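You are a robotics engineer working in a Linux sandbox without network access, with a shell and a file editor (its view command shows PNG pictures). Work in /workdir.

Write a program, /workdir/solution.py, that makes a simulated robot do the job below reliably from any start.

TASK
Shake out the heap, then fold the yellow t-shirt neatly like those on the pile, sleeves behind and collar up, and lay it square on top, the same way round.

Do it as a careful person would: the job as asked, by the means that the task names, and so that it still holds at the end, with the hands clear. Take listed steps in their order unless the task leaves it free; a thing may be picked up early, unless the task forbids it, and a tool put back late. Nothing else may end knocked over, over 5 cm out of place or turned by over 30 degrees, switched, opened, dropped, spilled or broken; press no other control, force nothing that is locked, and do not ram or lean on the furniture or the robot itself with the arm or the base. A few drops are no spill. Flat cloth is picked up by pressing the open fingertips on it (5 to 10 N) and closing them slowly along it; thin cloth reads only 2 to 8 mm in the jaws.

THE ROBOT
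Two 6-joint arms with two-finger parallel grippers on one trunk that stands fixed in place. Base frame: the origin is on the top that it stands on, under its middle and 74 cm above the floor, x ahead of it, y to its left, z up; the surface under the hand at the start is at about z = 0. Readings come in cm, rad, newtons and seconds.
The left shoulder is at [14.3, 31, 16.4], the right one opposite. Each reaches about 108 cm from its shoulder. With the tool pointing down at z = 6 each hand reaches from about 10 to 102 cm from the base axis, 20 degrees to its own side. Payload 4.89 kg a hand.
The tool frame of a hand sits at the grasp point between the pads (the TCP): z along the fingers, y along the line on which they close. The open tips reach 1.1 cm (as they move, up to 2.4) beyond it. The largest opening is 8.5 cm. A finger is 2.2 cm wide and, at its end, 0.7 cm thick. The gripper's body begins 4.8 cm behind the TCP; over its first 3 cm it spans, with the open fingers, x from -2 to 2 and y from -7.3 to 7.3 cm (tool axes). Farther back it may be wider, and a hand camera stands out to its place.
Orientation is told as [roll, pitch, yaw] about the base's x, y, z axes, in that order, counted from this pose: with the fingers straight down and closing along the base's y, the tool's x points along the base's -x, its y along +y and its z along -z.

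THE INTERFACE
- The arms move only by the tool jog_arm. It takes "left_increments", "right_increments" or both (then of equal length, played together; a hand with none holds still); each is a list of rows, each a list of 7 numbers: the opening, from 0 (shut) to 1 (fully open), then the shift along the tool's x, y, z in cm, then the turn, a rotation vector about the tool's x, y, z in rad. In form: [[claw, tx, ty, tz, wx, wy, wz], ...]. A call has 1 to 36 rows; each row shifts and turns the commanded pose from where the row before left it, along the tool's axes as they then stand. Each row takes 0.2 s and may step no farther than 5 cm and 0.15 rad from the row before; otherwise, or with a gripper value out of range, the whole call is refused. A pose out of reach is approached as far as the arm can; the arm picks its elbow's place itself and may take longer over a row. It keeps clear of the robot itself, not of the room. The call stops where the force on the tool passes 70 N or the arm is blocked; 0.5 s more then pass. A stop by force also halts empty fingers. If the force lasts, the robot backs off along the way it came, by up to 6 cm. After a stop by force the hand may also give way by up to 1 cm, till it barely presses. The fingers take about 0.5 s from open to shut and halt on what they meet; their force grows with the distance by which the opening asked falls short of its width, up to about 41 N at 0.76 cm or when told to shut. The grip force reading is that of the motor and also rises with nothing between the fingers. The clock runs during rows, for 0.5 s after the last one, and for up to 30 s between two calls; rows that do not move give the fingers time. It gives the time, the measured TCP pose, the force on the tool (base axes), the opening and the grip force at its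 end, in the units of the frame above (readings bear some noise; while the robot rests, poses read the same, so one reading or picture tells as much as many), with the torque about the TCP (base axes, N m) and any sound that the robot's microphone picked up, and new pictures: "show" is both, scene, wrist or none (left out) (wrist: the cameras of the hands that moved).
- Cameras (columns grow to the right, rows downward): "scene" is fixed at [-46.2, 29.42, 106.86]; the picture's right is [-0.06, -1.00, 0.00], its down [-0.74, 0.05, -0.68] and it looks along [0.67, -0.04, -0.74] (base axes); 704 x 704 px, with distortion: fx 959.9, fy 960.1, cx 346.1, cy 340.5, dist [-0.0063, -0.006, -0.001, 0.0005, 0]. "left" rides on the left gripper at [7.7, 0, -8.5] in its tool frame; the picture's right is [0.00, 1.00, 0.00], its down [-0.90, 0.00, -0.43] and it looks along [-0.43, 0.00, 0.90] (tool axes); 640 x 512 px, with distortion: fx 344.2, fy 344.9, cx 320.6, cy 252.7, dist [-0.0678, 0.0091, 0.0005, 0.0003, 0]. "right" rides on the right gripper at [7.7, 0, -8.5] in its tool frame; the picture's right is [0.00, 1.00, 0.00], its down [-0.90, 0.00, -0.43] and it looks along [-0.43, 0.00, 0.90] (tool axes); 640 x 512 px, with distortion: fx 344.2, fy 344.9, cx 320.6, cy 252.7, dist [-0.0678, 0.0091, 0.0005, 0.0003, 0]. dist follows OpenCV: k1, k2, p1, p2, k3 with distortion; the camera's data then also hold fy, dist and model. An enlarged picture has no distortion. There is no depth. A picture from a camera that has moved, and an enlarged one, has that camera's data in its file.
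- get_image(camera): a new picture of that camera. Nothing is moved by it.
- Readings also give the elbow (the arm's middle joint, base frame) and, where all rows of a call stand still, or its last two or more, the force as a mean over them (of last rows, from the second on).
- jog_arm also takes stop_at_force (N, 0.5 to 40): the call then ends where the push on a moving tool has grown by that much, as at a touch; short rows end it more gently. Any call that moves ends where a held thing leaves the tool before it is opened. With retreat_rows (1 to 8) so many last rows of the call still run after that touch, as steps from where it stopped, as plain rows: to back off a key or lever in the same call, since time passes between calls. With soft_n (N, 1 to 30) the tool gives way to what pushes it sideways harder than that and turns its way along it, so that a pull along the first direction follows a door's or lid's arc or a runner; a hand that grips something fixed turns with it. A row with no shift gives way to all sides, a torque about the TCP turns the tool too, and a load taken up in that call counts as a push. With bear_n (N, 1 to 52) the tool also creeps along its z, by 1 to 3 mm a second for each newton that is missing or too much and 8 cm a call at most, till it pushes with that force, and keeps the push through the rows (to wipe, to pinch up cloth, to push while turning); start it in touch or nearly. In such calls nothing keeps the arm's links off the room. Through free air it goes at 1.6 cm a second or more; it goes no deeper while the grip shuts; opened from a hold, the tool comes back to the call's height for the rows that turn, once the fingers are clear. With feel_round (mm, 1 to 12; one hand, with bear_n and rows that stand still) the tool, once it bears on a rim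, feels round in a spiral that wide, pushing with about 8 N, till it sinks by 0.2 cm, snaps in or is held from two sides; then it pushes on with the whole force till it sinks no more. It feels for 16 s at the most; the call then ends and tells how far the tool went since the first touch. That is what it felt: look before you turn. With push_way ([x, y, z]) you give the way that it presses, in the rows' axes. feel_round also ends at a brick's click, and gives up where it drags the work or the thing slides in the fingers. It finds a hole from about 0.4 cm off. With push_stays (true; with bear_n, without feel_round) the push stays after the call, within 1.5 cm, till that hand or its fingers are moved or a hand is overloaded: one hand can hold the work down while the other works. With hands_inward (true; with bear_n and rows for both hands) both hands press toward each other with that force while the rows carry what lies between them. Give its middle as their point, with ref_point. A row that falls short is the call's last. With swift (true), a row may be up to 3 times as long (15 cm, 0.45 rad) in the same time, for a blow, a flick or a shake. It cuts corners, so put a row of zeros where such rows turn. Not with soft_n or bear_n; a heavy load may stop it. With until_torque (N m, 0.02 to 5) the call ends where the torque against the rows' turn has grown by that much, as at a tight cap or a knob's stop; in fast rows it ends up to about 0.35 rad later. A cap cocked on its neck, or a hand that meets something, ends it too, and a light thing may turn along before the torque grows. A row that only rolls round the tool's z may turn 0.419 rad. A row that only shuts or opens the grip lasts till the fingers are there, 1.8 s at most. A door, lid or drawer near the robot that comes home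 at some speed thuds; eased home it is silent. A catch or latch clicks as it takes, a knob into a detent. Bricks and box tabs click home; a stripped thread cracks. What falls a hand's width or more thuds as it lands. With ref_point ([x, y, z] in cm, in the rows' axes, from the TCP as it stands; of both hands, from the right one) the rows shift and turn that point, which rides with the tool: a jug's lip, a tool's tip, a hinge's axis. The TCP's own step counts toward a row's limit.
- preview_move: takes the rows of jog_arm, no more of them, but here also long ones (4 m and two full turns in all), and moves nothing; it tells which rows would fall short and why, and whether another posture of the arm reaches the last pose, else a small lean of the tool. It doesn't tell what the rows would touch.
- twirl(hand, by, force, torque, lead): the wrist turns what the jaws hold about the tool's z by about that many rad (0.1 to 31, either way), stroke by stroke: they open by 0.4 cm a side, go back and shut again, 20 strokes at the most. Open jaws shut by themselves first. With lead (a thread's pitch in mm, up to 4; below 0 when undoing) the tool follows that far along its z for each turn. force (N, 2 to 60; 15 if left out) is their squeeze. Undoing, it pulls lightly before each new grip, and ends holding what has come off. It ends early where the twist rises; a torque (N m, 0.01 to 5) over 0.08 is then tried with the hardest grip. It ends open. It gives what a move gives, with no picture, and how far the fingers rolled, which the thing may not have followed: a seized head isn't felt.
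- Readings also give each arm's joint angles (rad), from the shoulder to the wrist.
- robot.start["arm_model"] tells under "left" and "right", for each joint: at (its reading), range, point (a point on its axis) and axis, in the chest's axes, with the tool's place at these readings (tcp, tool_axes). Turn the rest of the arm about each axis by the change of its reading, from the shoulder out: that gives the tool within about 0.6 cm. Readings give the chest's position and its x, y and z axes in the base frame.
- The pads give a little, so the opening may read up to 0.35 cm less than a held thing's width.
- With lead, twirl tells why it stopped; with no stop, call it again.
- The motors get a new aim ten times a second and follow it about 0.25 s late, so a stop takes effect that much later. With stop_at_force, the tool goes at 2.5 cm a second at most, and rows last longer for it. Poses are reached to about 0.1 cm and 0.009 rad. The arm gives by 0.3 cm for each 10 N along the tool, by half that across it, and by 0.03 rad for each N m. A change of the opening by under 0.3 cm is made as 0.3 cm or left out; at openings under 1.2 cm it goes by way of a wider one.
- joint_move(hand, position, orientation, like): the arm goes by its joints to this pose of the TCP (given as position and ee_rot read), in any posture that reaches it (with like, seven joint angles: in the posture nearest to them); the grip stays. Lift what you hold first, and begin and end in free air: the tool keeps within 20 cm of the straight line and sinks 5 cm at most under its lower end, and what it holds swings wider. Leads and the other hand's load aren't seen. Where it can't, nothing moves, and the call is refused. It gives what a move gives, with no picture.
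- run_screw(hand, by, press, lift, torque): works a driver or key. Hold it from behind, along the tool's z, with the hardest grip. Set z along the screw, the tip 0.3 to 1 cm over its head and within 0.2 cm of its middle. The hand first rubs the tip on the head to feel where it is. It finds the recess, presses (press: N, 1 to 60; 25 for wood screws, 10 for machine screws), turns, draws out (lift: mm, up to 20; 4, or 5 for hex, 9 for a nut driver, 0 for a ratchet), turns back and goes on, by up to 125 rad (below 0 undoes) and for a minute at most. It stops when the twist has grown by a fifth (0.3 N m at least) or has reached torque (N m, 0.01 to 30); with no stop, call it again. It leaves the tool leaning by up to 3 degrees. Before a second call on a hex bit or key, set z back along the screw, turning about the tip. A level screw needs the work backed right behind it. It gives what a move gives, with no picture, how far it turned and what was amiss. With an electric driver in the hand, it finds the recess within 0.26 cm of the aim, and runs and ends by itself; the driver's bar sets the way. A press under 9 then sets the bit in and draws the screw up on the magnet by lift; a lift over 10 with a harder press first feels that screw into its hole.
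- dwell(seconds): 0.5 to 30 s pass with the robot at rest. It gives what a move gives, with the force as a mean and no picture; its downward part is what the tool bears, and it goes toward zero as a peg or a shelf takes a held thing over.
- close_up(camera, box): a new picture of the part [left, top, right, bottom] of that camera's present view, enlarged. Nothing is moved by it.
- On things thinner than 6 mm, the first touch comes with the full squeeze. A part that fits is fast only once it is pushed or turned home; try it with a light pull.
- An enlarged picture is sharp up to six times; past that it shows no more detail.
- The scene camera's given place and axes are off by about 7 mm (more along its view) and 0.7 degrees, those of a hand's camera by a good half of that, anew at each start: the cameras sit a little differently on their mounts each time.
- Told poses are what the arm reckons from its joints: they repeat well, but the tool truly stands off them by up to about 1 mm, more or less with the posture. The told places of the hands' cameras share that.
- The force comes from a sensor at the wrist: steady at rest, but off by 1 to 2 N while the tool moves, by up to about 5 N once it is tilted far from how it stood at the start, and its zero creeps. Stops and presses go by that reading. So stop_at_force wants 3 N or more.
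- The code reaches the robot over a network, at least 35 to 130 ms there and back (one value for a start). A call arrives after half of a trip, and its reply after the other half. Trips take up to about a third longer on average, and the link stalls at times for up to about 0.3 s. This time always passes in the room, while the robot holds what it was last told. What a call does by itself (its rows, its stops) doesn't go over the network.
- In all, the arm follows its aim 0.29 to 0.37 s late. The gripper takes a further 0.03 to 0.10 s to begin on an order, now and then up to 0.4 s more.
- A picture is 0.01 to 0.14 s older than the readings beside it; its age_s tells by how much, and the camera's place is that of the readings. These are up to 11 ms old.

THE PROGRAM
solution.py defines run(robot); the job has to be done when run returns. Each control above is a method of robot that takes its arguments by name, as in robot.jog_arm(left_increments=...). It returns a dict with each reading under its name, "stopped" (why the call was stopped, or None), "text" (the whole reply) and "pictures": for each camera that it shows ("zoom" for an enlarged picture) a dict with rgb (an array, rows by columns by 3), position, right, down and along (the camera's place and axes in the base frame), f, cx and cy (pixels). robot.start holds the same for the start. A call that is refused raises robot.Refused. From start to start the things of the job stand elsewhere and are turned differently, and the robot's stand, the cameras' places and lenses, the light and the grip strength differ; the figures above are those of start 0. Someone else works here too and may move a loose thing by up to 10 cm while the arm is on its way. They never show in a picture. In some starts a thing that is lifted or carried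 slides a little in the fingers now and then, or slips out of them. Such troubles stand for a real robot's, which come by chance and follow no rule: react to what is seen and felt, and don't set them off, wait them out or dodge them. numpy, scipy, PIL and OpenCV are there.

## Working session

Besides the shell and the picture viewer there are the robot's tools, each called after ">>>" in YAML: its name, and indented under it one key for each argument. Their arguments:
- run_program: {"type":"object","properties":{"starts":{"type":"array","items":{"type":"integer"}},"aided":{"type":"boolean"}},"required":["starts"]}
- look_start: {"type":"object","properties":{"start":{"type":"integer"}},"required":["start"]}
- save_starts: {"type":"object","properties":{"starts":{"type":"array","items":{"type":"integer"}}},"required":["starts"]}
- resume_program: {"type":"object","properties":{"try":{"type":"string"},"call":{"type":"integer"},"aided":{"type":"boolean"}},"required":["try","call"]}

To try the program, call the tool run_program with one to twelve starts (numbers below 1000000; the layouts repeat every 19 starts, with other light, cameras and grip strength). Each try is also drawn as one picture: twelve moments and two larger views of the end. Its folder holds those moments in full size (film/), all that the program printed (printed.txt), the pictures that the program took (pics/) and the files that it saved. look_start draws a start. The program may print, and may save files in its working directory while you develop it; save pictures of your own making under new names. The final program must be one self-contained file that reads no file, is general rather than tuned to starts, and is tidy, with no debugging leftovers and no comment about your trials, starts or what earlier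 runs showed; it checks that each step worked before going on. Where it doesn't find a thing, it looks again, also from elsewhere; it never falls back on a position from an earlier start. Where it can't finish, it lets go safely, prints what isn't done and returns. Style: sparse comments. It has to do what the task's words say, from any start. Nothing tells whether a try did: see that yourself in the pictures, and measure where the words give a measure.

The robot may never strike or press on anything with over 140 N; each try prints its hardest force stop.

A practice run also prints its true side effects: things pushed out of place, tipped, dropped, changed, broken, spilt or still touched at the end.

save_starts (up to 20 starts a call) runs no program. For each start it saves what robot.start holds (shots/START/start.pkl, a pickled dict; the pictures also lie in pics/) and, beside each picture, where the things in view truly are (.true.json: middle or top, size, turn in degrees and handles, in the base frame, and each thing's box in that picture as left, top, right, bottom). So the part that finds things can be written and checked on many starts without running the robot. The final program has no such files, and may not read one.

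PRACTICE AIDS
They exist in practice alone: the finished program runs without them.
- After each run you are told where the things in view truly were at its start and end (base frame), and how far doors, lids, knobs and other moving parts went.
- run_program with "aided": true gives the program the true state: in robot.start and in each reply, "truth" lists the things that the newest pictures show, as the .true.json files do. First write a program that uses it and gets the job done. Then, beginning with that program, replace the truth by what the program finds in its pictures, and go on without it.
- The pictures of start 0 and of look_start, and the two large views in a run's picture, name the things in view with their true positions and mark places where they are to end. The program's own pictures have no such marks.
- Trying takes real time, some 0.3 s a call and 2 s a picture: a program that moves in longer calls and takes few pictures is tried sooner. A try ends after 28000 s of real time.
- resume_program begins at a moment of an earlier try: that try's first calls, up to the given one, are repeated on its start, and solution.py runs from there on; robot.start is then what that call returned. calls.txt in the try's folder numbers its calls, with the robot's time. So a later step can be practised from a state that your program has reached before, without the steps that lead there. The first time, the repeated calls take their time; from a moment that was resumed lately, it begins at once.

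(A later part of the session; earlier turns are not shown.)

```bash
cd /workdir; cat src/e4.py; echo ------; cat src/e8.py; echo ------; cat src/e15.py
```

```text
def pinch(H, grips, opening=4.5, force=7):
    c = opening / FULL_OPENING
    H.go({h: [(at(p, tip_reach(opening) + z), R, c)] for h, (p, R, z) in grips.items()}, step=3.5)
    H.play({h: [(*H.pose(h)[:2], c * k) for k in (1, 1, 1, 1, 1, .75, .5, .25, 0, 0)] for h in grips}, bear_n=force)
    note(H, "pinched")

def shake(H, hands, d, n=2):
    H.play({h: [(H.position(h) + d * k, H.axes(h), 0) for k in [1, 0] * n + [0]] for h in hands}, swift=True)

def view(H, h, tag):
    P = Plan(H.picture(h), 1.0, H.walls); m = P.cloth()
    keep(H, P, tag, m); tell(H); print("    area", round(P.area(m)))
    return P, m

def far_end(P, m, origin):
    o = P.outline(m)
    tip = o[np.argmax(np.linalg.norm(o - origin, axis=1))]
    pts = P.xy[m]
    inward = unit(pts[np.linalg.norm(pts - tip, axis=1) < 5].mean(0) - tip)
    return tip, inward

def run(robot):
    H = Hands(robot); H.walls = vec(66, 57)
    H.go({"left": [(vec(42, 20, 54), tool(0, -12))], "right": [(vec(38, -20, 35), tool(10))]})
    P, m = view(H, "left", "heap")
    c = P.xy[m].mean(0); c += (P.eye[:2] - c) * 0.08
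    H.go({"left": [(vec(32, 32, 58), tool(-20, 5))]})
    H.go({"right": [(at(c, 18), tool(20), 0.7), (at(c, 9.5),)]})
    H.play({"right": [(*H.pose("right")[:2], 0)]}); note(H, "top")
    h = "right"
    ENDS = {"right": (vec(50, 22, 52), tool(60, 45), vec(51, -26, 3.5), tool(20, 0)), "left": (vec(50, -16, 52), tool(-55, 45), vec(51, 32, 3.5), tool(-20, 0))}
    PARK = {"left": (vec(32, 32, 58), tool(-20, 5), 1.0), "right": (vec(35, -30, 45), tool(0, -5), 1.0)}
    LOOK = {"left": (vec(52, 18, 40), tool(0, -15), 1.0), "right": (vec(52, -12, 40), tool(0, -15), 1.0)}
    for k in range(3):
        o = OTHER[h]; s = 1 if h == "left" else -1
        top, Rt, end, Re = ENDS[h]
        if k: H.go({o: [(H.position(o) + 6 * UP, None, 0.6), PARK[o]], h: [(H.position(h),), (at(H.position(h), 25),)]})
        H.go({h: [(vec(46, 5, 35), tool(-30 * s, 10)), (vec(48, 3, 66), tool(-50 * s, 45))]}); note(H, "up")
        shake(H, [h], vec(0, 0, -12))
        H.go({h: [(top + [0, 0, 3], Rt), (end, Re)]}); note(H, "laid")
        H.go({o: [LOOK[o]]})
        P, m = view(H, o, "line")
        tip, inward = far_end(P, m, end[:2])
        g = tip + 2.5 * inward
        yaw = wrap(heading(inward) + 30 * -s, 180) + 30 * s
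        yaw = wrap(heading(inward), 180)
        if o == "left" and yaw > 60: yaw -= 180
        if o == "right" and yaw < -60: yaw += 180
        print("   tip", tip.round(1), "L", np.linalg.norm(tip - end[:2]).round(1), "yaw", round(yaw))
        H.go({o: [(at(g, 12), tool(yaw), 0.53)]})
        pinch(H, {o: (g, tool(yaw), 1.0)})
        h = o
    D = np.linalg.norm(H.position("left") - H.position("right")) + 1
    def pair(x, z, lean=0, D=D):
        return {"left": (vec(x, 8 + D / 2, z), tool(-60, lean)), "right": (vec(x, 8 - D / 2, z), tool(60, lean))}
    H.go({h: [(at(H.position(h), 20),), pair(45, 50, 10)[h]] for h in HANDS}); note(H, "both up")
    for k in range(3):
        H.go({h: [pair(45, 50, 10, D + 1.5 * k + 1.5)[h], (None,), (None,)] for h in HANDS}); note(H, "stretch")
        if H.force("right")[1] - H.force("left")[1] > 5: break
    D = np.linalg.norm(H.position("left") - H.position("right"))
    shake(H, HANDS, vec(0, 0, -10))
    H.picture("scene"); tell(H)
    H.go({h: [pair(28, 40, 0, D)[h] if 0 else (vec(30, 8 + (D / 2 if h == "left" else -D / 2), 38), tool(-30 if h == "left" else 30)), (vec(55, 12 + (D / 2 - 1) * (1 if h == "left" else -1), 3.5), tool(-30 if h == "left" else 30))] for h in HANDS}); note(H, "laid")
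    H.play({h: [(*H.pose(h)[:2], 0.5)] for h in HANDS})
    H.go({"left": [(H.position("left") + 8 * UP,), (vec(42, 15, 54), tool(0, -12), 1.0)], "right": [(H.position("right") + 8 * UP,), PARK["right"]]})
    view(H, "left", "spread")
------

def run(robot):
    H = Hands(robot); H.walls = vec(64, 55.5)
    eL, nL = vec(50.8, 35.7), unit(vec(0.35, -0.93))
    eR, nR = vec(32.6, 13.3), unit(vec(0.97, -0.23))
    gL, gR = eL + 1.2 * nL, eR + 1.0 * nR
    RL = tipped(tool(heading(nL) - 90), direction(heading(nL) + 90), 15); RR = tool(heading(nR) + 90)
    H.go({"left": [(at(gL, 25), RL, 0.5), (at(gL, 10),)], "right": [(vec(35, 0, 25), tool(40), 0.5), (at(gR, 10), RR)]})
    pinch(H, {"left": (gL, RL, 0.7), "right": (gR, RR, 0.7)})
    C = 18.5
    def pair(x, z, lean, y=C, twist=0, inward=0, D=27.0):
        return {"left": (vec(x, y + D / 2, z), tipped(tool(-90 - twist, inward), (1, 0), lean)), "right": (vec(x, y - D / 2, z), tipped(tool(90 + twist, inward), (1, 0), lean))}
    H.go({h: [(at(H.position(h), 15),), pair(40, 50, 0)[h]] for h in HANDS}); note(H, "up")
    shake(H, HANDS, vec(0, 0, -8))
    H.go({h: [pair(40, 49, 0, inward=20, twist=30)[h], pair(40, 48, 10)[h], pair(56, 47, 20)[h], pair(36, 26, -5)[h], pair(25, 14, -25, inward=15)[h]] for h in HANDS}, step=[4.8, 4.8, 4.8, 4.5, 4]); note(H, "low")
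    snap(H, "scene", "low"); tell(H)
    H.go({h: [pair(22.5, 7, -30, inward=15, D=19)[h], pair(21.5, 2.9, -35, inward=10, D=14)[h]] for h in HANDS}, step=3); note(H, "in")
    snap(H, "scene", "in"); tell(H); snap(H, "left", "in"); snap(H, "right", "in")
    H.go({h: [pair(21, 2.8, -38, inward=10, D=27.5)[h]] for h in HANDS}, step=2); note(H, "out")
    P, m, t = look(H, "flat")
------

ZOOM = (200, 290, 520, 530)
SIDE = dict(zip(HANDS, (1, -1)))
def euler(R): return Rotation.from_matrix(R @ DOWN).as_euler("xyz", degrees=True).round(0)

def grab(H, grips, opening=4.2, force=9):
    """grips: hand -> (centre, axes, height, shift)"""
    for k in range(3):
        pinch(H, grips, opening + 0.4 * k, force)
        grips = {h: (g[0] + 0.5 * unit(g[3]), g[1], g[2], 0.6 * g[3]) for h, g in grips.items() if H.width(h) < 0.15}
        if not grips: return
        H.go({h: [(H.position(h) - 2 * H.axes(h)[:, 2], None, 0.5)] for h in grips})
    raise Trouble("miss")

def fold_side(H, O, down, s, tip, corner, b0=9.0):
    out = s * perp(down)
    near, far = ("left", "right") if s > 0 else ("right", "left")
    options, grips = {}, {}
    for h, edge in ((near, tip), (far, corner - 2.5 * down)):
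        g = edge - 1.0 * out; m = g - 2.1 * out
        r = (m - O) @ out - b0; axis = m - r * out
        if h == near:
            arc = [(r * np.cos(f), 0.8 + 0.7 * r * np.sin(f)) for f in np.radians([30, 60, 90, 120, 150])] + [(-r, 2.2), (-r, 2.0 + (s > 0))]
        else:
            arc = [(r * np.cos(f), 1.2 + 0.85 * r * np.sin(f)) for f in np.radians([30, 60, 90, 120, 150])] + [(-r - 0.8, 2.2), (-r, 1.5)]
        rolls = [-5, 0, 8, 16, 24, 32, 35]
        def way(R, k):
            Q = tipped(R, out, k * 35); z = arc[-1][1]
            return [(at(g, 2) - 12 * R[:, 2], R, 0.5), tips(at(g, 0.3), R, 0.5)] + [tips(at(axis + b * out, z), tipped(R, out, k * roll)) for (b, z), roll in zip(arc, rolls)] + \
                   [tips(at(axis - r * out, z), Q, 0.3), tips(at(axis - (r + 3) * out, z + 0.3), Q, 0.3), tips(at(axis - (r + 4) * out, z + 8), Q, 0.3)]
        options[h] = [(c + (1 - k) * (1 if h == near else 3), way(R, k)) for c, R in grips_along(out, (0, -20, 20)) for k in (1, 0.5, 0)]
        grips[h] = g
    ways, room = H.choose(options)
    for h in HANDS: print("   ", h, [euler(ways[h][i][1]) for i in (0, -1)])
    H.travel({h: ways[h][0] for h in HANDS})
    grab(H, {h: (grips[h], ways[h][0][1], 0.7, -2.1 * out) for h in HANDS}, force=8)
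    H.go({h: ways[h][2:9] for h in HANDS}, step=3.5); note(H, "folded")
    H.go({h: ways[h][9:10] + [(None,)] + ways[h][10:] for h in HANDS}, step=3)
    if not H.travel({"left": LOOK, "right": PARK["right"]}):
        H.go({h: [(H.position(h) + vec(-4, 0, 8),)] for h in HANDS}); H.travel({"left": LOOK, "right": PARK["right"]})
    return view(H, "left", "side")

def half(H, P, m, down):
    side = perp(down); options = {}; grips = {}
    pts = P.xy[m]; a, b = pts @ down, pts @ side
    a1 = np.percentile(a, 99.3); lo, hi = np.percentile(b[a > a1 - 8], [1, 99]); a0 = a.min()
    print("strip", a0.round(1), a1.round(1), lo.round(1), hi.round(1))
    for h, s in SIDE.items():
        grips[h] = g = (a1 - 1.7) * down + ((hi if s > 0 else lo) - 1.2 * s) * side
        options[h] = [(c, [(at(g, 2) - 12 * R[:, 2], R, 0.5), tips(at(g, 0.3), R, 0.5)]) for dy in (0, 15, -15) for lean in (20, 27, 34) for roll in (0, 8, 14) for c, R in [(abs(dy) / 20 + lean / 30 + roll / 12, tipped(tool(heading(down) + dy, lean), -s * side, roll))]]
    ways, room = H.choose(options, 2)
    print([euler(ways[h][0][1]) for h in HANDS])
    H.travel({h: ways[h][0] for h in HANDS})
    grab(H, {h: (grips[h], ways[h][0][1], 1.6, -0.5 * s * side) for h, s in SIDE.items()}, force=10)
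    for h, s in SIDE.items():
        R0 = H.axes(h); start = (H.position(h) + 2.4 * R0[:, 2])[:2]; end = start + (a0 + 7.5 - start @ down) * down; r = np.linalg.norm(end - start) / 2
        options[h] = []
        for dy in (0, 15, -15):
          for lean in (15, 0, -15, -30):
            for roll in (0, 10, 18):
                R = tipped(tool(heading(down) + dy, lean), -s * side, roll)
                way = [tips(at(start + (end - start) * (1 - np.cos(f)) / 2, 1.5 + 3 * u + 0.6 * r * np.sin(f)), blend((0, R0, 0), (0, R, 0), u)[1]) for u in np.linspace(0, 1, 7)[1:] for f in [np.pi * u]]
                options[h].append((abs(dy) / 20 + (15 - lean) / 30 + roll / 30, way + [tips(at(end, 4.5), R, 0.3), tips(at(end, 10), R, 0.3), tips(at(end + 4 * down, 14), R, 0.3)]))
    ways, room = H.choose(options, 1.5)
    print([euler(ways[h][-1][1]) for h in HANDS])
    H.go({h: ways[h][:6] for h in HANDS}, step=3.5); note(H, "over")
    H.go({h: ways[h][6:7] + [(None,)] + ways[h][7:] for h in HANDS}, step=3)
    H.travel({"left": LOOK, "right": PARK["right"]})
    P, m, t = view(H, "left", "half")
    return P, m

def lift(H, P, m, down, half=7.2):
    P = Plan(P.picture, 2.0, H.walls); m = P.cloth()
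    pts = P.xy[m]; a, b = pts @ down, pts @ perp(down)
    b0 = (np.percentile(b, 2) + np.percentile(b, 98)) / 2; a1 = np.percentile(a[abs(b - b0) < 8], 99.5)
    print("pack", a.min().round(1), a1.round(1), np.percentile(b, [1, 99]).round(1))
    g = {h: (a1 - 1.0) * down + (b0 + s * half) * perp(down) for h, s in SIDE.items()}
    R0 = {h: tool(heading(down) - 90 * s, 12) for h, s in SIDE.items()}
    H.travel({h: (at(g[h], 2) - 11 * R0[h][:, 2], R0[h], 0.55) for h in HANDS})
    grab(H, {h: (g[h], R0[h], 2.8, -1.5 * down) for h in HANDS}, opening=4.6, force=9)
    H.go({h: [tips(at(g[h] - 3 * down, 10), R0[h]), tips(at(g[h] - 6 * down, 20), R0[h]), tips(at(g[h] - 3 * down, 30), R0[h])] for h in HANDS}, step=3.5); note(H, "lifted")
    snap(H, "scene", "lift", ZOOM); tell(H)

def place(H, centre, u, half=7.2):
    options = {}
    for h, s in SIDE.items():
        options[h] = []; p = centre + s * half * perp(u); R1 = tool(heading(u) - 90 * s, 12)
        for tw in (0, -20, 20):
            for lean, az in [(0, 0)] + [(l, z) for l in (18, 35, 50) for z in range(-180, 180, 20)]:
                R = tipped(tool(heading(u) - 90 * s + tw), direction(az), lean)
                way = [tips(at(p + k * u, z), blend((0, R1, 0), (0, R, 0), w)[1]) for k, z, w in ((18, 30, 0), (16, 26, 0.2), (8, 22, 0.5), (-1, 16, 0.85), (-7, 11.5, 1), (-11.5, 8.2, 1))]
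                way += [tips(at(p - 11.5 * u, 8.2), R, 0.3), tips(at(p - 12.5 * u, 13), R, 0.3), tips(at(p - 10 * u, 20), R, 0.3)]
                options[h].append((abs(tw) / 25 + lean / 30, way))
    ways, room = H.choose(options); print([euler(ways[h][-1][1]) for h in HANDS])
    Z = (140, 360, 480, 660)
    def leg(i, j, step=3):
        if not H.go({h: ways[h][i:j] for h in HANDS}, step=step): note(H, "halt")
    leg(0, 2, 3.5); snap(H, "scene", "front", Z); snap(H, "left", "front"); snap(H, "right", "front"); tell(H)
    leg(2, 4); snap(H, "scene", "drape", Z); snap(H, "left", "drape"); tell(H)
    leg(4, 6); note(H, "placed"); tell(H)
    leg(6, 7); leg(7, 9)
    H.go({h: [(H.position(h) + vec(8, 0, 16), None, 1.0)] for h in HANDS})
    snap(H, "scene", "end", (150, 470, 400, 670)); snap(H, "right", "end")
    P = Plan(H.picture("left"), 8, H.walls); keep(H, P, "end", P.cloth()); tell(H)

def run(robot):
    H = Hands(robot); H.walls = vec(64, 55.5)
    O = vec(13.8, 18.8); down = unit(vec(58.7, 19.1) - O)
    P, m, t = fold_side(H, O, down, -1, vec(24.2, -6.5), vec(58.8, 1.9))
    c = np.array(t["own_corners"])[:, :2]
    corner = c[:2][np.argmax(c[:2, 1])]; tip = c[2:][np.argmax(c[2:, 1])]
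    O2 = np.array(t["neck"][:2]) + (0, 0.3); down = unit(corner - perp(down) * 16.9 - O2)
    P, m, t = fold_side(H, O2, down, 1, tip + (0.5, 0.6), corner)
    P, m = half(H, P, m, down)
    lift(H, P, m, down)
    place(H, vec(17.4, -18.7), direction(9))
```

```bash
cd /workdir; cat tools/mk.sh tools/mont.py tools/ov.py tools/fake.py; cat /tmp/f.py; ls runs/006_start14 runs/008_start14 runs/010_start14 runs/011_start14 runs/017_start14; cat runs/006_start14/printed.txt | head -80
```

```text
#!/bin/bash
cd /workdir; cat "$@" > solution.py; python3 -m py_compile solution.py
import sys,cv2,numpy as np
def mont(files,out,cols=4,w=400,labels=None):
    ims=[]
    for i,f in enumerate(files):
        im=cv2.imread(f) if isinstance(f,str) else f
        s=w/im.shape[1]
        im=cv2.resize(im,None,fx=s,fy=s,interpolation=cv2.INTER_AREA)
        lab=labels[i] if labels else (f[-28:] if isinstance(f,str) else str(i))
        cv2.putText(im,lab,(3,14),0,0.45,(0,0,0),3);cv2.putText(im,lab,(3,14),0,0.45,(255,255,255),1)
        ims.append(im)
    h=max(i.shape[0] for i in ims)
    rows=(len(ims)+cols-1)//cols
    M=np.zeros((rows*h,cols*w,3),np.uint8)
    for i,im in enumerate(ims):
        M[i//cols*h:i//cols*h+im.shape[0],i%cols*w:i%cols*w+im.shape[1]]=im[:,:w]
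    cv2.imwrite(out,M)
if __name__=='__main__':
    mont(sys.argv[4:],sys.argv[1],int(sys.argv[2]),int(sys.argv[3]))
import sys; sys.path.insert(0,'/workdir/tools')
from geo import *
# ov.py out x0 x1 y0 y1 res z files...
out=sys.argv[1]; x0,x1,y0,y1,res,z=map(float,sys.argv[2:8]); ims=[]
for f in sys.argv[8:]:
    im=ortho(load(f),x0,x1,y0,y1,res,z,grid=False).astype(np.float32)
    im=np.clip(im*(215/max(np.percentile(im,97),1)),0,255).astype(np.uint8)
    im=drawgrid(im,x0,x1,y0,y1,res); cv2.putText(im,f[-32:],(30,12),0,0.4,(0,0,255)); ims.append(im)
cols=max(1,min(len(ims),1700//ims[0].shape[1]))
while len(ims)%cols: ims.append(ims[0]*0)
cv2.imwrite(out,np.vstack([np.hstack(ims[i:i+cols]) for i in range(0,len(ims),cols)]))
"""Kinematic stand-in for the robot: catches crashes and unreachable ways before a real run."""
import sys, pickle, numpy as np, importlib.util, os
from scipy.spatial.transform import Rotation as Rot
DOWN=np.diag([-1.,1,-1])
def module(path='/workdir/solution.py'):
    sp=importlib.util.spec_from_file_location('sol',path); S=importlib.util.module_from_spec(sp); sp.loader.exec_module(S); return S
class Fake:
    class Refused(Exception): pass
    def __init__(s,S,start=14,draw=None):
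        s.S=S; s.start=pickle.load(open(f'/workdir/shots/{start}/start.pkl','rb')); s.st=dict(s.start)
        s.arms={h:S.Arm(s.start['arm_model'][h],np.array(s.start['chest position'])) for h in S.HANDS}
        s.draw=draw; s.log=[]
    def jog_arm(s,left_increments=None,right_increments=None,**kw):
        st=dict(s.st); n=0
        for h,rows in(('left',left_increments),('right',right_increments)):
            if rows is None: continue
            assert 1<=len(rows)<=36; n=len(rows)
            p=np.array(st[h+'_position']); R=Rot.from_euler('xyz',st[h+'_ee_rot']).as_matrix()@DOWN
            q=np.array(st[h+'_joint angles'])[s.S.Arm.JOINTS]
            for r in rows:
                m=3 if kw.get('swift') else 1
                assert 0<=r[0]<=1 and np.linalg.norm(r[1:4])<=5*m and np.linalg.norm(r[4:])<=.15*m,r
                p=p+R@r[1:4]; R=R@Rot.from_rotvec(r[4:]).as_matrix(); q=s.arms[h].inverse(p[None],R[None],q[None])[0][0]
            st[h+'_position']=list(p); st[h+'_ee_rot']=list(Rot.from_matrix(R@DOWN).as_euler('xyz')); st[h+'_width']=max(0.3,rows[-1][0]*8.5)
            st[h+'_joint angles']=list(np.insert(q,2,0))
        st['time_s']+=n*.2+.6; st['stopped']=None; s.st=st; s.log.append(st); return st
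    def dwell(s,seconds): s.st=dict(s.st,time_s=s.st['time_s']+seconds); return s.st
    def get_image(s,camera):
        if camera=='scene': return dict(pictures={'scene':s.start['pictures']['scene']})
        p=np.array(s.st[camera+'_position']); R=Rot.from_euler('xyz',s.st[camera+'_ee_rot']).as_matrix()@DOWN
        pic=dict(position=p+R@[7.7,0,-8.5],right=R@[0,1,0],down=R@[-.9026,0,-.4305],along=R@[-.4305,0,.9026],f=344.2,cx=320.,cy=253.)
        im=np.full((512,640,3),(170,155,135),np.uint8)
        import cv2
        for poly,z,col in s.draw(s):
            uv=s.S.project(pic,np.c_[np.array(poly,float),np.full(len(poly),z)]); cv2.fillPoly(im,[uv.round().astype(np.int32)],col)
        pic['rgb']=im; return dict(pictures={camera:pic})
import sys,os,pickle; sys.path.insert(0,'/workdir/tools')
from fake import *
S=module(); os.makedirs('/tmp/fk',exist_ok=True); os.chdir('/tmp/fk')
def draw(F): return [([(14,9.5),(14,28.5),(34 if F.st['time_s']>42 else 58.8,28.5),(34 if F.st['time_s']>42 else 58.8,9.5)],1,(160,120,25))]
F=Fake(S,14,draw); H=S.Hands(F); H.walls=S.vec(64,55.5); H.go({"left":[S.LOOK],"right":[S.PARK['right']]})
F.close_up=lambda camera,box: dict(pictures=dict(zoom=F.start['pictures']['scene']))
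S.tell=lambda H: dict(own_corners=[[58.5,35.8,0],[59,15,0],[23.6,42.4,0],[23,20,0]],neck=[15.4,18.5,0])
F.start=dict(F.st); S.run(F)
if len(sys.argv)>1:
    for st in F.log[-int(sys.argv[1]):]: print(round(st['time_s'],1),np.round(st['left_position']),np.round(st['right_position']),np.round(st['right_joint angles'],2))
runs/006_start14:
calls.txt
film
film.png
pics
printed.txt
solution.py
v01_heap.pkl
v01_heap.png
v02_line.pkl
v02_line.png
v03_line.pkl
v03_line.png
v04_line.pkl
v04_line.png
v05_spread.pkl
v05_spread.png

runs/008_start14:
calls.txt
film
film.png
pics
printed.txt
solution.py
v01_hang.pkl
v01_hang.png
v02_in25.pkl
v02_in25.png
v03_in25tw40.pkl
v03_in25tw40.png
v04_tw40.pkl
v04_tw40.png
v05_tw0.pkl
v05_tw0.png
v06_half.pkl
v06_half.png
v07_laid.pkl
v07_laid.png
v08_flat.pkl
v08_flat.png

runs/010_start14:
calls.txt
film
film.png
pics
printed.txt
solution.py
v01_low.pkl
v01_low.png
v02_in.pkl
v02_in.png
v03_in.pkl
v03_in.png
v04_in.pkl
v04_in.png
v05_flat.pkl
v05_flat.png

runs/011_start14:
calls.txt
film
film.png
pics
printed.txt
solution.py
v01_mid.pkl
v01_mid.png
v02_folded.pkl
v02_folded.png
v03_side.pkl
v03_side.png
v04_mid.pkl
v04_mid.png
v05_folded.pkl
v05_folded.png
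v06_side.pkl
v06_side.png

runs/017_start14:
calls.txt
film
film.png
pics
printed.txt
solution.py
v01_side.pkl
v01_side.png
v02_side.pkl
v02_side.png
v03_half.pkl
v03_half.png
v04_lift.pkl
v04_lift.png
v05_front.pkl
v05_front.png
v06_front.pkl
v06_front.png
v07_front.pkl
v07_front.png
v08_drape.pkl
v08_drape.png
v09_drape.pkl
v09_drape.png
v10_end.pkl
v10_end.png
v11_end.pkl
v11_end.png
v12_end.pkl
v12_end.png
    truth H [[22.4, 27.7, 0.2], [30.2, 29.0, 0.1]] S [[31.4, 16.7, 0.1], [24.9, 34.4, 0.3]] N [39.3, 20.8, 0.2] open 0.17 top 12.8
    area 268
[65|10] top l[32.0, 31.9, 58.2] F[0.6, -0.4, 0.0] w8.51 r[30.9, 26.5, 9.4] F[0.0, -0.2, -0.1] w0.44
[130|14] up l[32.0, 31.9, 58.2] F[0.8, -0.4, -0.1] w8.51 r[47.9, 3.2, 66.1] F[-1.1, 0.1, -1.0] w0.44
[238|21] laid l[32.0, 31.9, 58.1] F[0.4, 0.1, 0.3] w8.51 r[50.9, -26.1, 3.7] F[-0.5, 1.2, 3.4] w0.44
    truth H [[46.8, -11.3, 0.2], [44.5, -15.2, 4.2]] S [[52.9, -5.5, 0.2], [37.9, -8.1, 0.1]] N [60.8, -3.3, 1.6] open 0.27 top 5.4
    area 454
   tip [44.2  0.2] L 27.0 yaw -75
[432|32] pinched l[45.0, -2.3, 2.6] F[1.1, 1.2, 7.4] w0.41 r[50.9, -26.1, 3.7] F[-0.3, 1.2, 3.7] w0.44
[493|39] up l[47.8, 2.7, 66.0] F[0.1, -0.4, -0.1] w0.41 r[35.0, -29.9, 44.9] F[0.1, 0.1, -0.3] w8.51
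[548|46] laid l[51.0, 32.0, 3.4] F[0.8, 0.3, 0.4] w0.41 r[35.0, -29.9, 44.9] F[0.2, 0.3, -0.3] w8.51
    truth H [[53.7, 3.9, 0.6], [53.7, -17.6, 0.2]] S [[55.5, 5.3, 0.1], [49.0, 24.7, 0.7]] N [46.6, 19.1, 0.2] open 0.38 top 5.4
    area 656
   tip [ 53.8 -17.3] L 49.4 yaw 101
[823|61] pinched l[51.0, 32.0, 3.5] F[0.8, -0.1, 0.3] w0.41 r[53.4, -14.8, 2.6] F[0.6, -0.5, 7.0] w0.33
[1012|69] up l[32.1, 31.9, 58.1] F[0.5, 0.2, -0.2] w8.51 r[48.0, 3.1, 66.0] F[-1.0, 0.8, -1.3] w0.3
[1146|75] laid l[32.2, 32.0, 58.0] F[0.3, 0.2, -0.1] w8.51 r[51.0, -25.9, 3.5] F[0.6, 0.5, 0.5] w0.3
    truth H [[50.4, -7.1, 0.2], [48.2, -26.8, 1.4]] S [[52.5, -0.6, 0.1], [44.6, 27.2, 1.4]] N [54.8, 20.9, 1.4] open 0.47 top 4.2
    area 786
   tip [44.  27.2] L 53.6 yaw -57
[1410|86] pinched l[45.5, 25.1, 2.6] F[-1.1, 0.5, 8.1] w0.41 r[51.0, -25.9, 3.4] F[0.1, 0.6, 0.8] w0.3
[1488|89] both up l[45.1, 34.0, 49.7] F[0.3, -0.1, -0.3] w0.41 r[45.0, -18.0, 50.0] F[-0.3, 0.6, -0.6] w0.3
[1516|90] stretch l[45.0, 34.9, 50.0] F[0.5, -0.9, -0.2] w0.41 r[45.0, -18.9, 50.0] F[0.1, 0.8, -0.5] w0.3
[1538|92] stretch l[45.0, 35.6, 50.0] F[0.0, -1.3, 0.0] w0.41 r[45.1, -19.6, 50.0] F[0.0, 1.2, -1.0] w0.3
[1551|93] stretch l[45.0, 36.4, 50.0] F[0.4, -2.2, -0.5] w0.41 r[45.0, -20.4, 50.0] F[0.0, 1.9, -0.4] w0.3
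    truth H [[42.0, 4.3, 27.3], [43.4, -21.6, 46.7]] S [[46.6, -2.3, 15.9], [44.1, 37.9, 48.7]] N [46.1, 23.9, 25.8] open 0.16 top 49.5
[1606|99] laid l[55.0, 39.2, 3.5] F[-0.2, -1.1, 0.4] w0.41 r[54.8, -15.4, 3.5] F[0.1, 0.1, 0.0] w0.3
    truth H [[37.7, 8.0, 0.6], [54.1, -14.7, 0.2]] S [[31.3, -0.3, 0.3], [54.1, 41.5, 2.0]] N [38.8, 27.0, 0.2] open 0.56 top 3.0
    area 939
```

```bash
cd /workdir; python tools/mont.py view/m1.png 3 640 runs/006_start{1,6,8,10,14}/v05*.png runs/010_start14/v*flat.png; cat runs/017_start14/printed.txt | tail -60; cat runs/017_start14/calls.txt | tail -70
```

```text
    choose: room 1.1 cost 4.1
    left [array([  0., -15., -20.]), array([-36., -24.,  -7.])]
    right [array([  0., -15., 160.]), array([  0., -15., 160.])]
[54|150] pinched in 4.6 l[56.0, 5.0, 2.8] F[1.1, -2.2, 10.5] w0.33 r[24.7, -3.4, 2.8] F[1.2, -2.1, 8.6] w0.22
[84|154] folded l[55.6, 16.8, 2.9] F[-0.9, -0.2, 1.5] w0.33 r[24.6, 22.9, 4.1] F[0.4, -0.1, 0.5] w0.22
    truth H [[58.6, 35.8, 1.2], [58.7, 18.1, 2.5]] S [[23.9, 23.2, 1.1], [23.6, 42.4, 0.1]] N [15.2, 18.5, 0.2] open 0.63 top 4.0
    area 1108
    choose: room 1.0 cost 1.2
    left [array([ 0., 15.,  0.]), array([36., 12.,  9.])]
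    right [array([ -0., -15.,   0.]), array([ 36., -12.,  -9.])]
[151|169] pinched in 5.2 l[24.6, 40.0, 2.7] F[-0.6, 3.3, 10.4] w0.3 r[56.0, 33.0, 2.7] F[-0.1, 1.2, 7.6] w0.33
  tight 0.5 (0.5, 'left', 'own', 'cam', 0)
[183|172] folded l[24.6, 14.4, 4.9] F[1.4, 1.2, 0.1] w0.3 r[55.4, 21.6, 2.9] F[-1.4, -0.3, 1.4] w0.3
    truth H [[57.7, 19.4, 2.3], [58.6, 15.7, 2.6]] S [[24.0, 23.0, 0.8], [23.6, 15.7, 2.2]] N [15.0, 18.3, 0.2] open 0.46 top 4.4
    area 781
strip 13.9 59.0 11.2 26.2
    choose: room 2.0 cost 4.9
[array([-16., -30.,  -7.]), array([ 16., -26.,  -7.])]
[287|190] pinched in 8.0 l[57.3, 24.7, 3.0] F[-1.2, -0.5, 9.1] w0.18 r[57.7, 13.3, 3.0] F[-2.7, -1.9, 9.6] w0.63
    choose: room 1.1 cost 2.7
[array([-21.,  28., -10.]), array([ 19., -14.,  -5.])]
[328|194] over l[22.5, 24.2, 6.3] F[0.1, 0.5, 0.8] w0.18 r[20.7, 13.0, 6.3] F[-0.6, -0.2, 0.2] w0.48
    truth H [[19.2, 19.2, 5.6], [18.6, 16.7, 5.9]] S [[24.4, 22.9, 0.7], [23.4, 15.5, 1.1]] N [15.2, 18.3, 0.2] open 0.23 top 6.9
    area 380
pack 14.5 35.4 [10.4 28.9]
[398|207] pinched in 4.2 l[32.8, 27.0, 3.7] F[0.0, 0.3, 7.4] w0.41 r[33.0, 12.5, 3.6] F[1.1, -0.1, 9.1] w0.59
[441|209] lifted l[31.4, 27.4, 32.0] F[-0.2, 0.0, 0.1] w0.37 r[31.3, 12.0, 32.0] F[-0.4, -0.3, -0.7] w0.55
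    truth H [[29.1, 24.1, 8.4], [28.8, 12.6, 8.4]] S [[32.1, 22.7, 16.7], [30.5, 16.2, 12.8]] N [32.9, 15.8, 6.3] open 0.09 top 31.2
    choose: room 2.2 cost 2.8
[array([-49.,  -8., -77.]), array([-25.,  26.,  93.])]
    truth H [[30.6, -11.5, 4.7], [32.0, -24.8, 4.8]] S [[33.5, -13.8, 12.7], [32.8, -19.4, 8.6]] N [35.5, -20.2, 2.8] open 0.09 top 27.8
    truth H [[29.6, -11.5, 4.4], [29.9, -24.6, 2.5]] S [[25.2, -15.5, 8.3], [28.7, -20.6, 6.6]] N [32.9, -20.1, 1.6] open 0.22 top 18.0
[600|219] placed l[6.6, -12.6, 9.8] F[1.5, 0.6, 1.7] w0.33 r[6.1, -26.8, 10.2] F[1.1, 0.8, 0.1] w0.55
    truth H [[29.6, -11.5, 4.4], [29.9, -24.6, 2.5]] S [[25.2, -15.5, 8.3], [28.7, -20.6, 6.6]] N [32.9, -20.1, 1.6] open 0.22 top 18.0
    truth H [[22.8, -10.8, 6.8], [26.5, -26.1, 7.1]] S [[17.3, -15.9, 7.8], [21.9, -20.5, 6.8]] N [28.0, -20.0, 6.4] open 0.29 top 9.9
28 77.7 s get_image
29 80.3 s jog_arm
30 81.8 s jog_arm
31 86.0 s jog_arm
32 89.0 s jog_arm
33 90.4 s jog_arm
34 91.8 s jog_arm
35 93.2 s jog_arm
36 95.0 s jog_arm
37 95.2 s get_image
38 99.0 s jog_arm
39 100.6 s jog_arm
40 104.0 s jog_arm
41 104.2 s get_image
42 110.1 s jog_arm
43 111.3 s jog_arm
44 119.9 s jog_arm
45 123.3 s jog_arm
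46 125.0 s jog_arm
47 131.2 s jog_arm
48 131.3 s get_image
49 133.2 s jog_arm
50 133.3 s get_image
51 133.5 s get_image
52 133.7 s get_image
53 135.3 s jog_arm
54 136.6 s jog_arm
55 140.9 s jog_arm
56 141.0 s get_image
57 144.3 s jog_arm
58 145.9 s jog_arm
59 150.5 s jog_arm
60 153.9 s jog_arm
61 156.1 s jog_arm
62 158.8 s jog_arm
63 158.9 s get_image
64 162.0 s jog_arm
65 163.6 s jog_arm
66 168.8 s jog_arm
67 172.3 s jog_arm
68 174.5 s jog_arm
69 176.5 s jog_arm
70 178.5 s jog_arm
71 178.6 s get_image
72 180.8 s jog_arm
73 182.2 s jog_arm
74 190.2 s jog_arm
75 194.5 s jog_arm
76 196.6 s jog_arm
77 198.4 s jog_arm
78 198.5 s get_image
79 201.1 s jog_arm
80 202.5 s jog_arm
81 206.7 s jog_arm
82 209.3 s jog_arm
83 209.5 s close_up
84 213.5 s jog_arm
85 213.6 s close_up
86 213.8 s get_image
87 214.0 s get_image
88 216.4 s jog_arm
89 216.6 s close_up
90 216.8 s get_image
91 218.8 s jog_arm
92 220.5 s jog_arm
93 222.3 s jog_arm
94 224.0 s jog_arm
95 224.1 s close_up
96 224.3 s get_image
97 224.4 s get_image
```

View /workdir/view/m1.png

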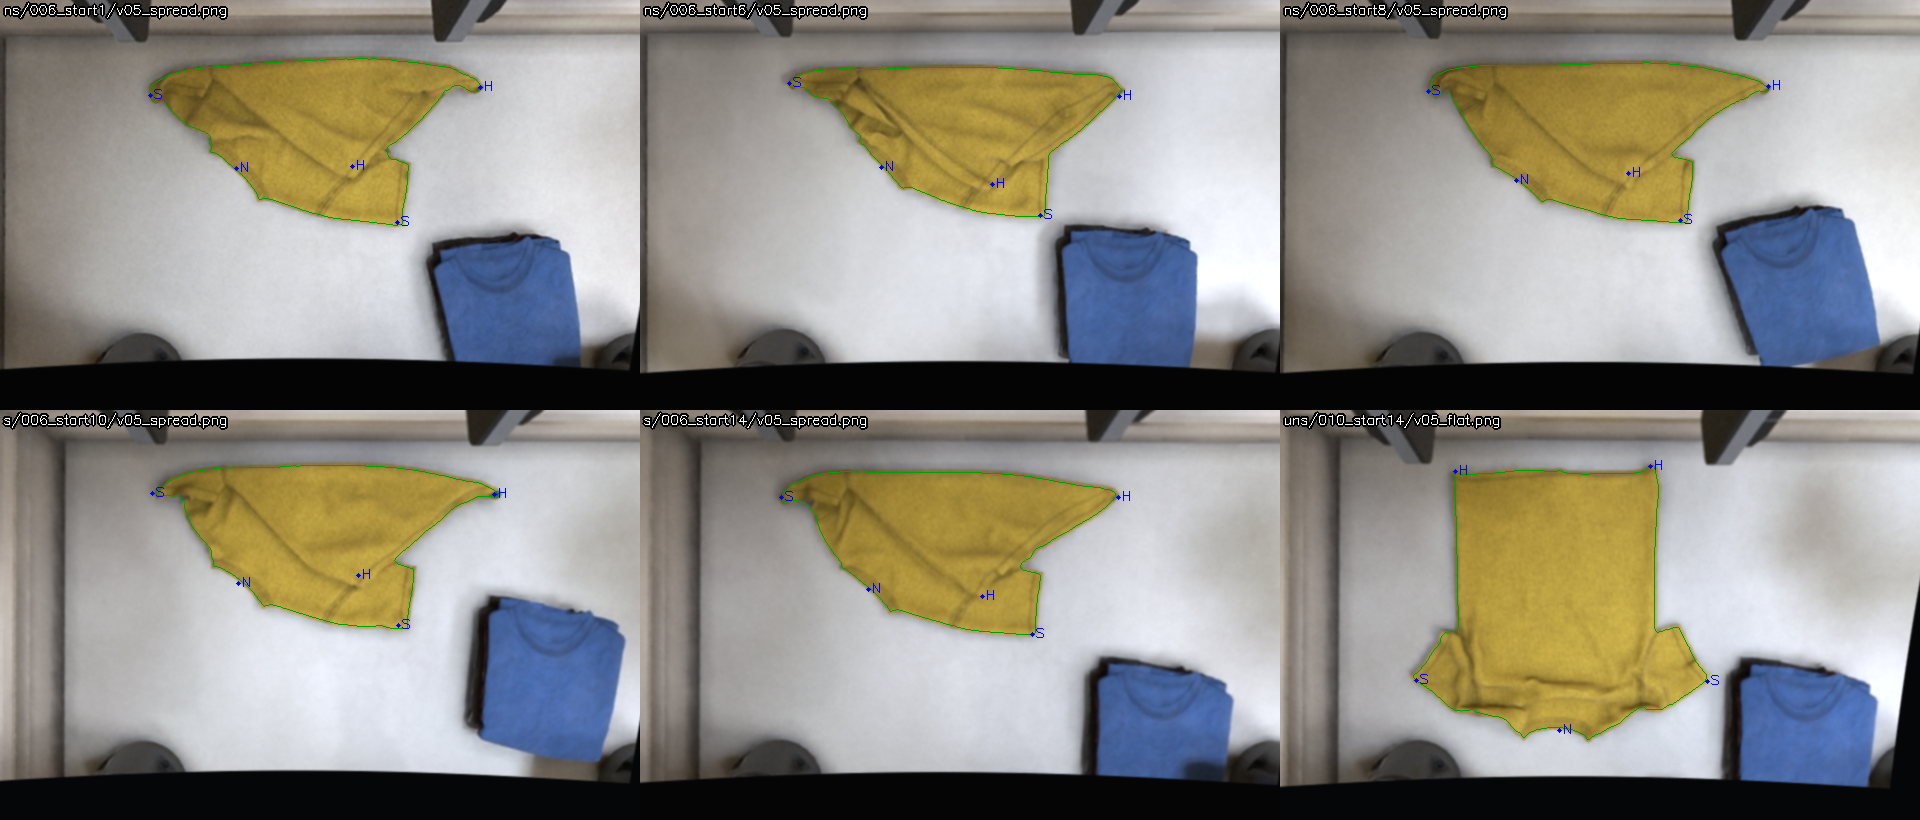

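View /workdir/runs/017_start14/film.png

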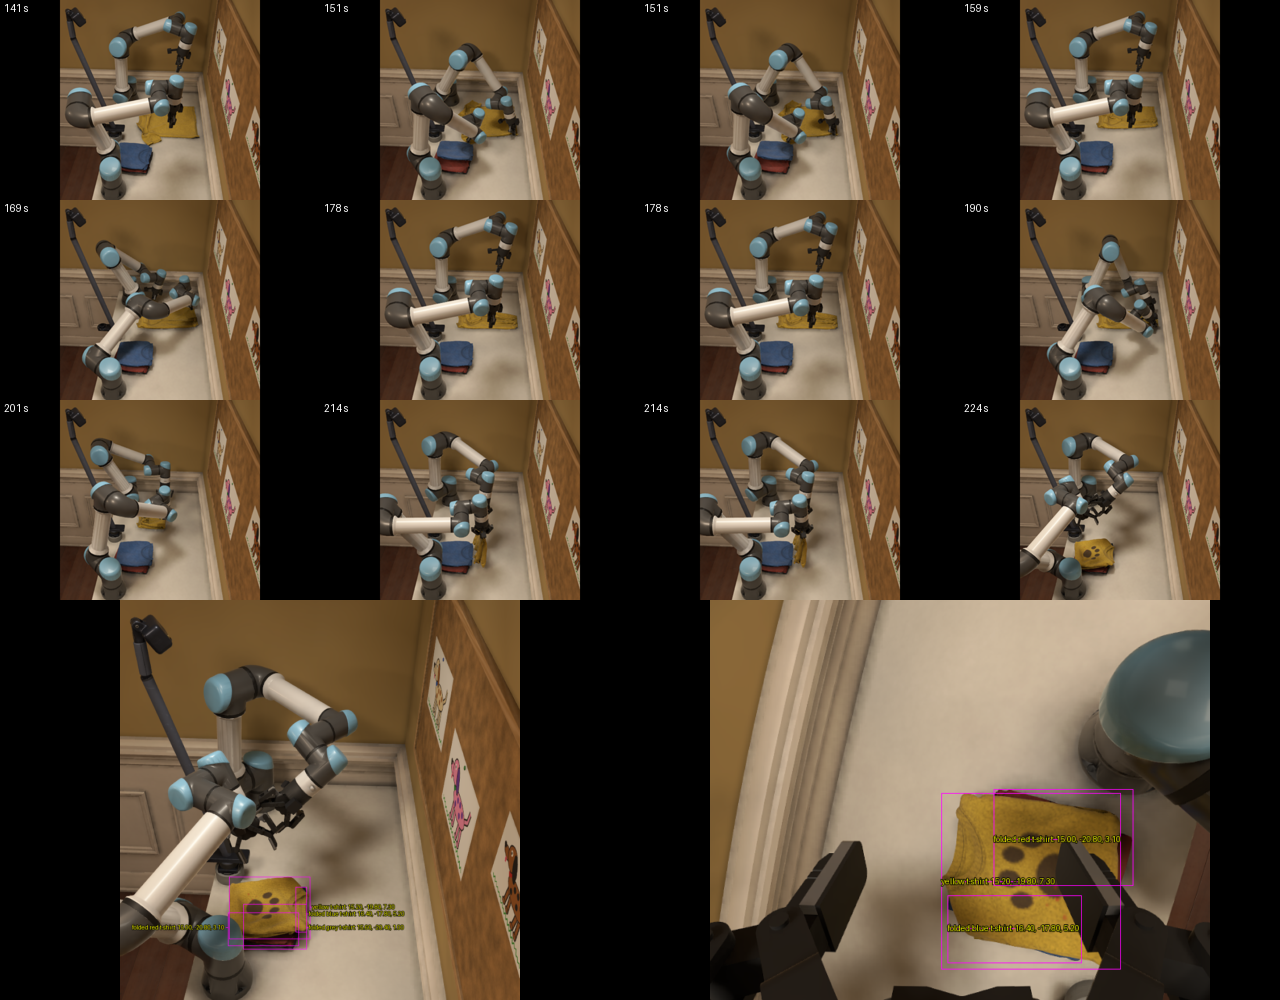

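```bash
cd /workdir; python tools/mont.py view/m1.png 3 640 runs/017_start14/v01_side.png runs/017_start14/v02_side.png runs/017_start14/v03_half.png runs/017_start14/v12_end.png runs/008_start14/v08_flat.png  runs/009_start14/v*flat.png; python tools/mont.py view/m2.png 4 480 runs/006_start{1,6,8,10,11,13,17}/v0[1-4]*.png; cat shots/14/pics/*scene*.true.json | head -60
```

```text
{"time_s": 0.0, "things": [{"name": "yellow t-shirt", "centre": [30.5, 26.7, 3.5], "corners": [[20.1, 34.2, 0.4], [27.0, 16.8, 0.6], [40.3, 19.6, 0.7], [34.9, 34.9, 1.0]], "top_z": 12.8, "own_corners": [[22.4, 27.7, 0.2], [30.2, 29.0, 0.1], [31.4, 16.7, 0.1], [24.9, 34.4, 0.3]], "lies_open": 0.17, "neck": [39.3, 20.8, 0.2], "box": [300, 351, 394, 436]}, {"name": "folded blue t-shirt", "centre": [14.9, -19.7, 5.2], "size": [21.5, 24.4, 2.1], "yaw": -96.0, "tilt": 0, "foot_top_z": [4.1, 6.2], "box": [187, 501, 324, 599]}, {"name": "folded red t-shirt", "centre": [15.0, -20.8, 3.1], "size": [21.5, 24.4, 2.1], "yaw": -95.0, "tilt": 0, "foot_top_z": [1.9, 4.3], "box": [216, 536, 323, 608]}]}
```

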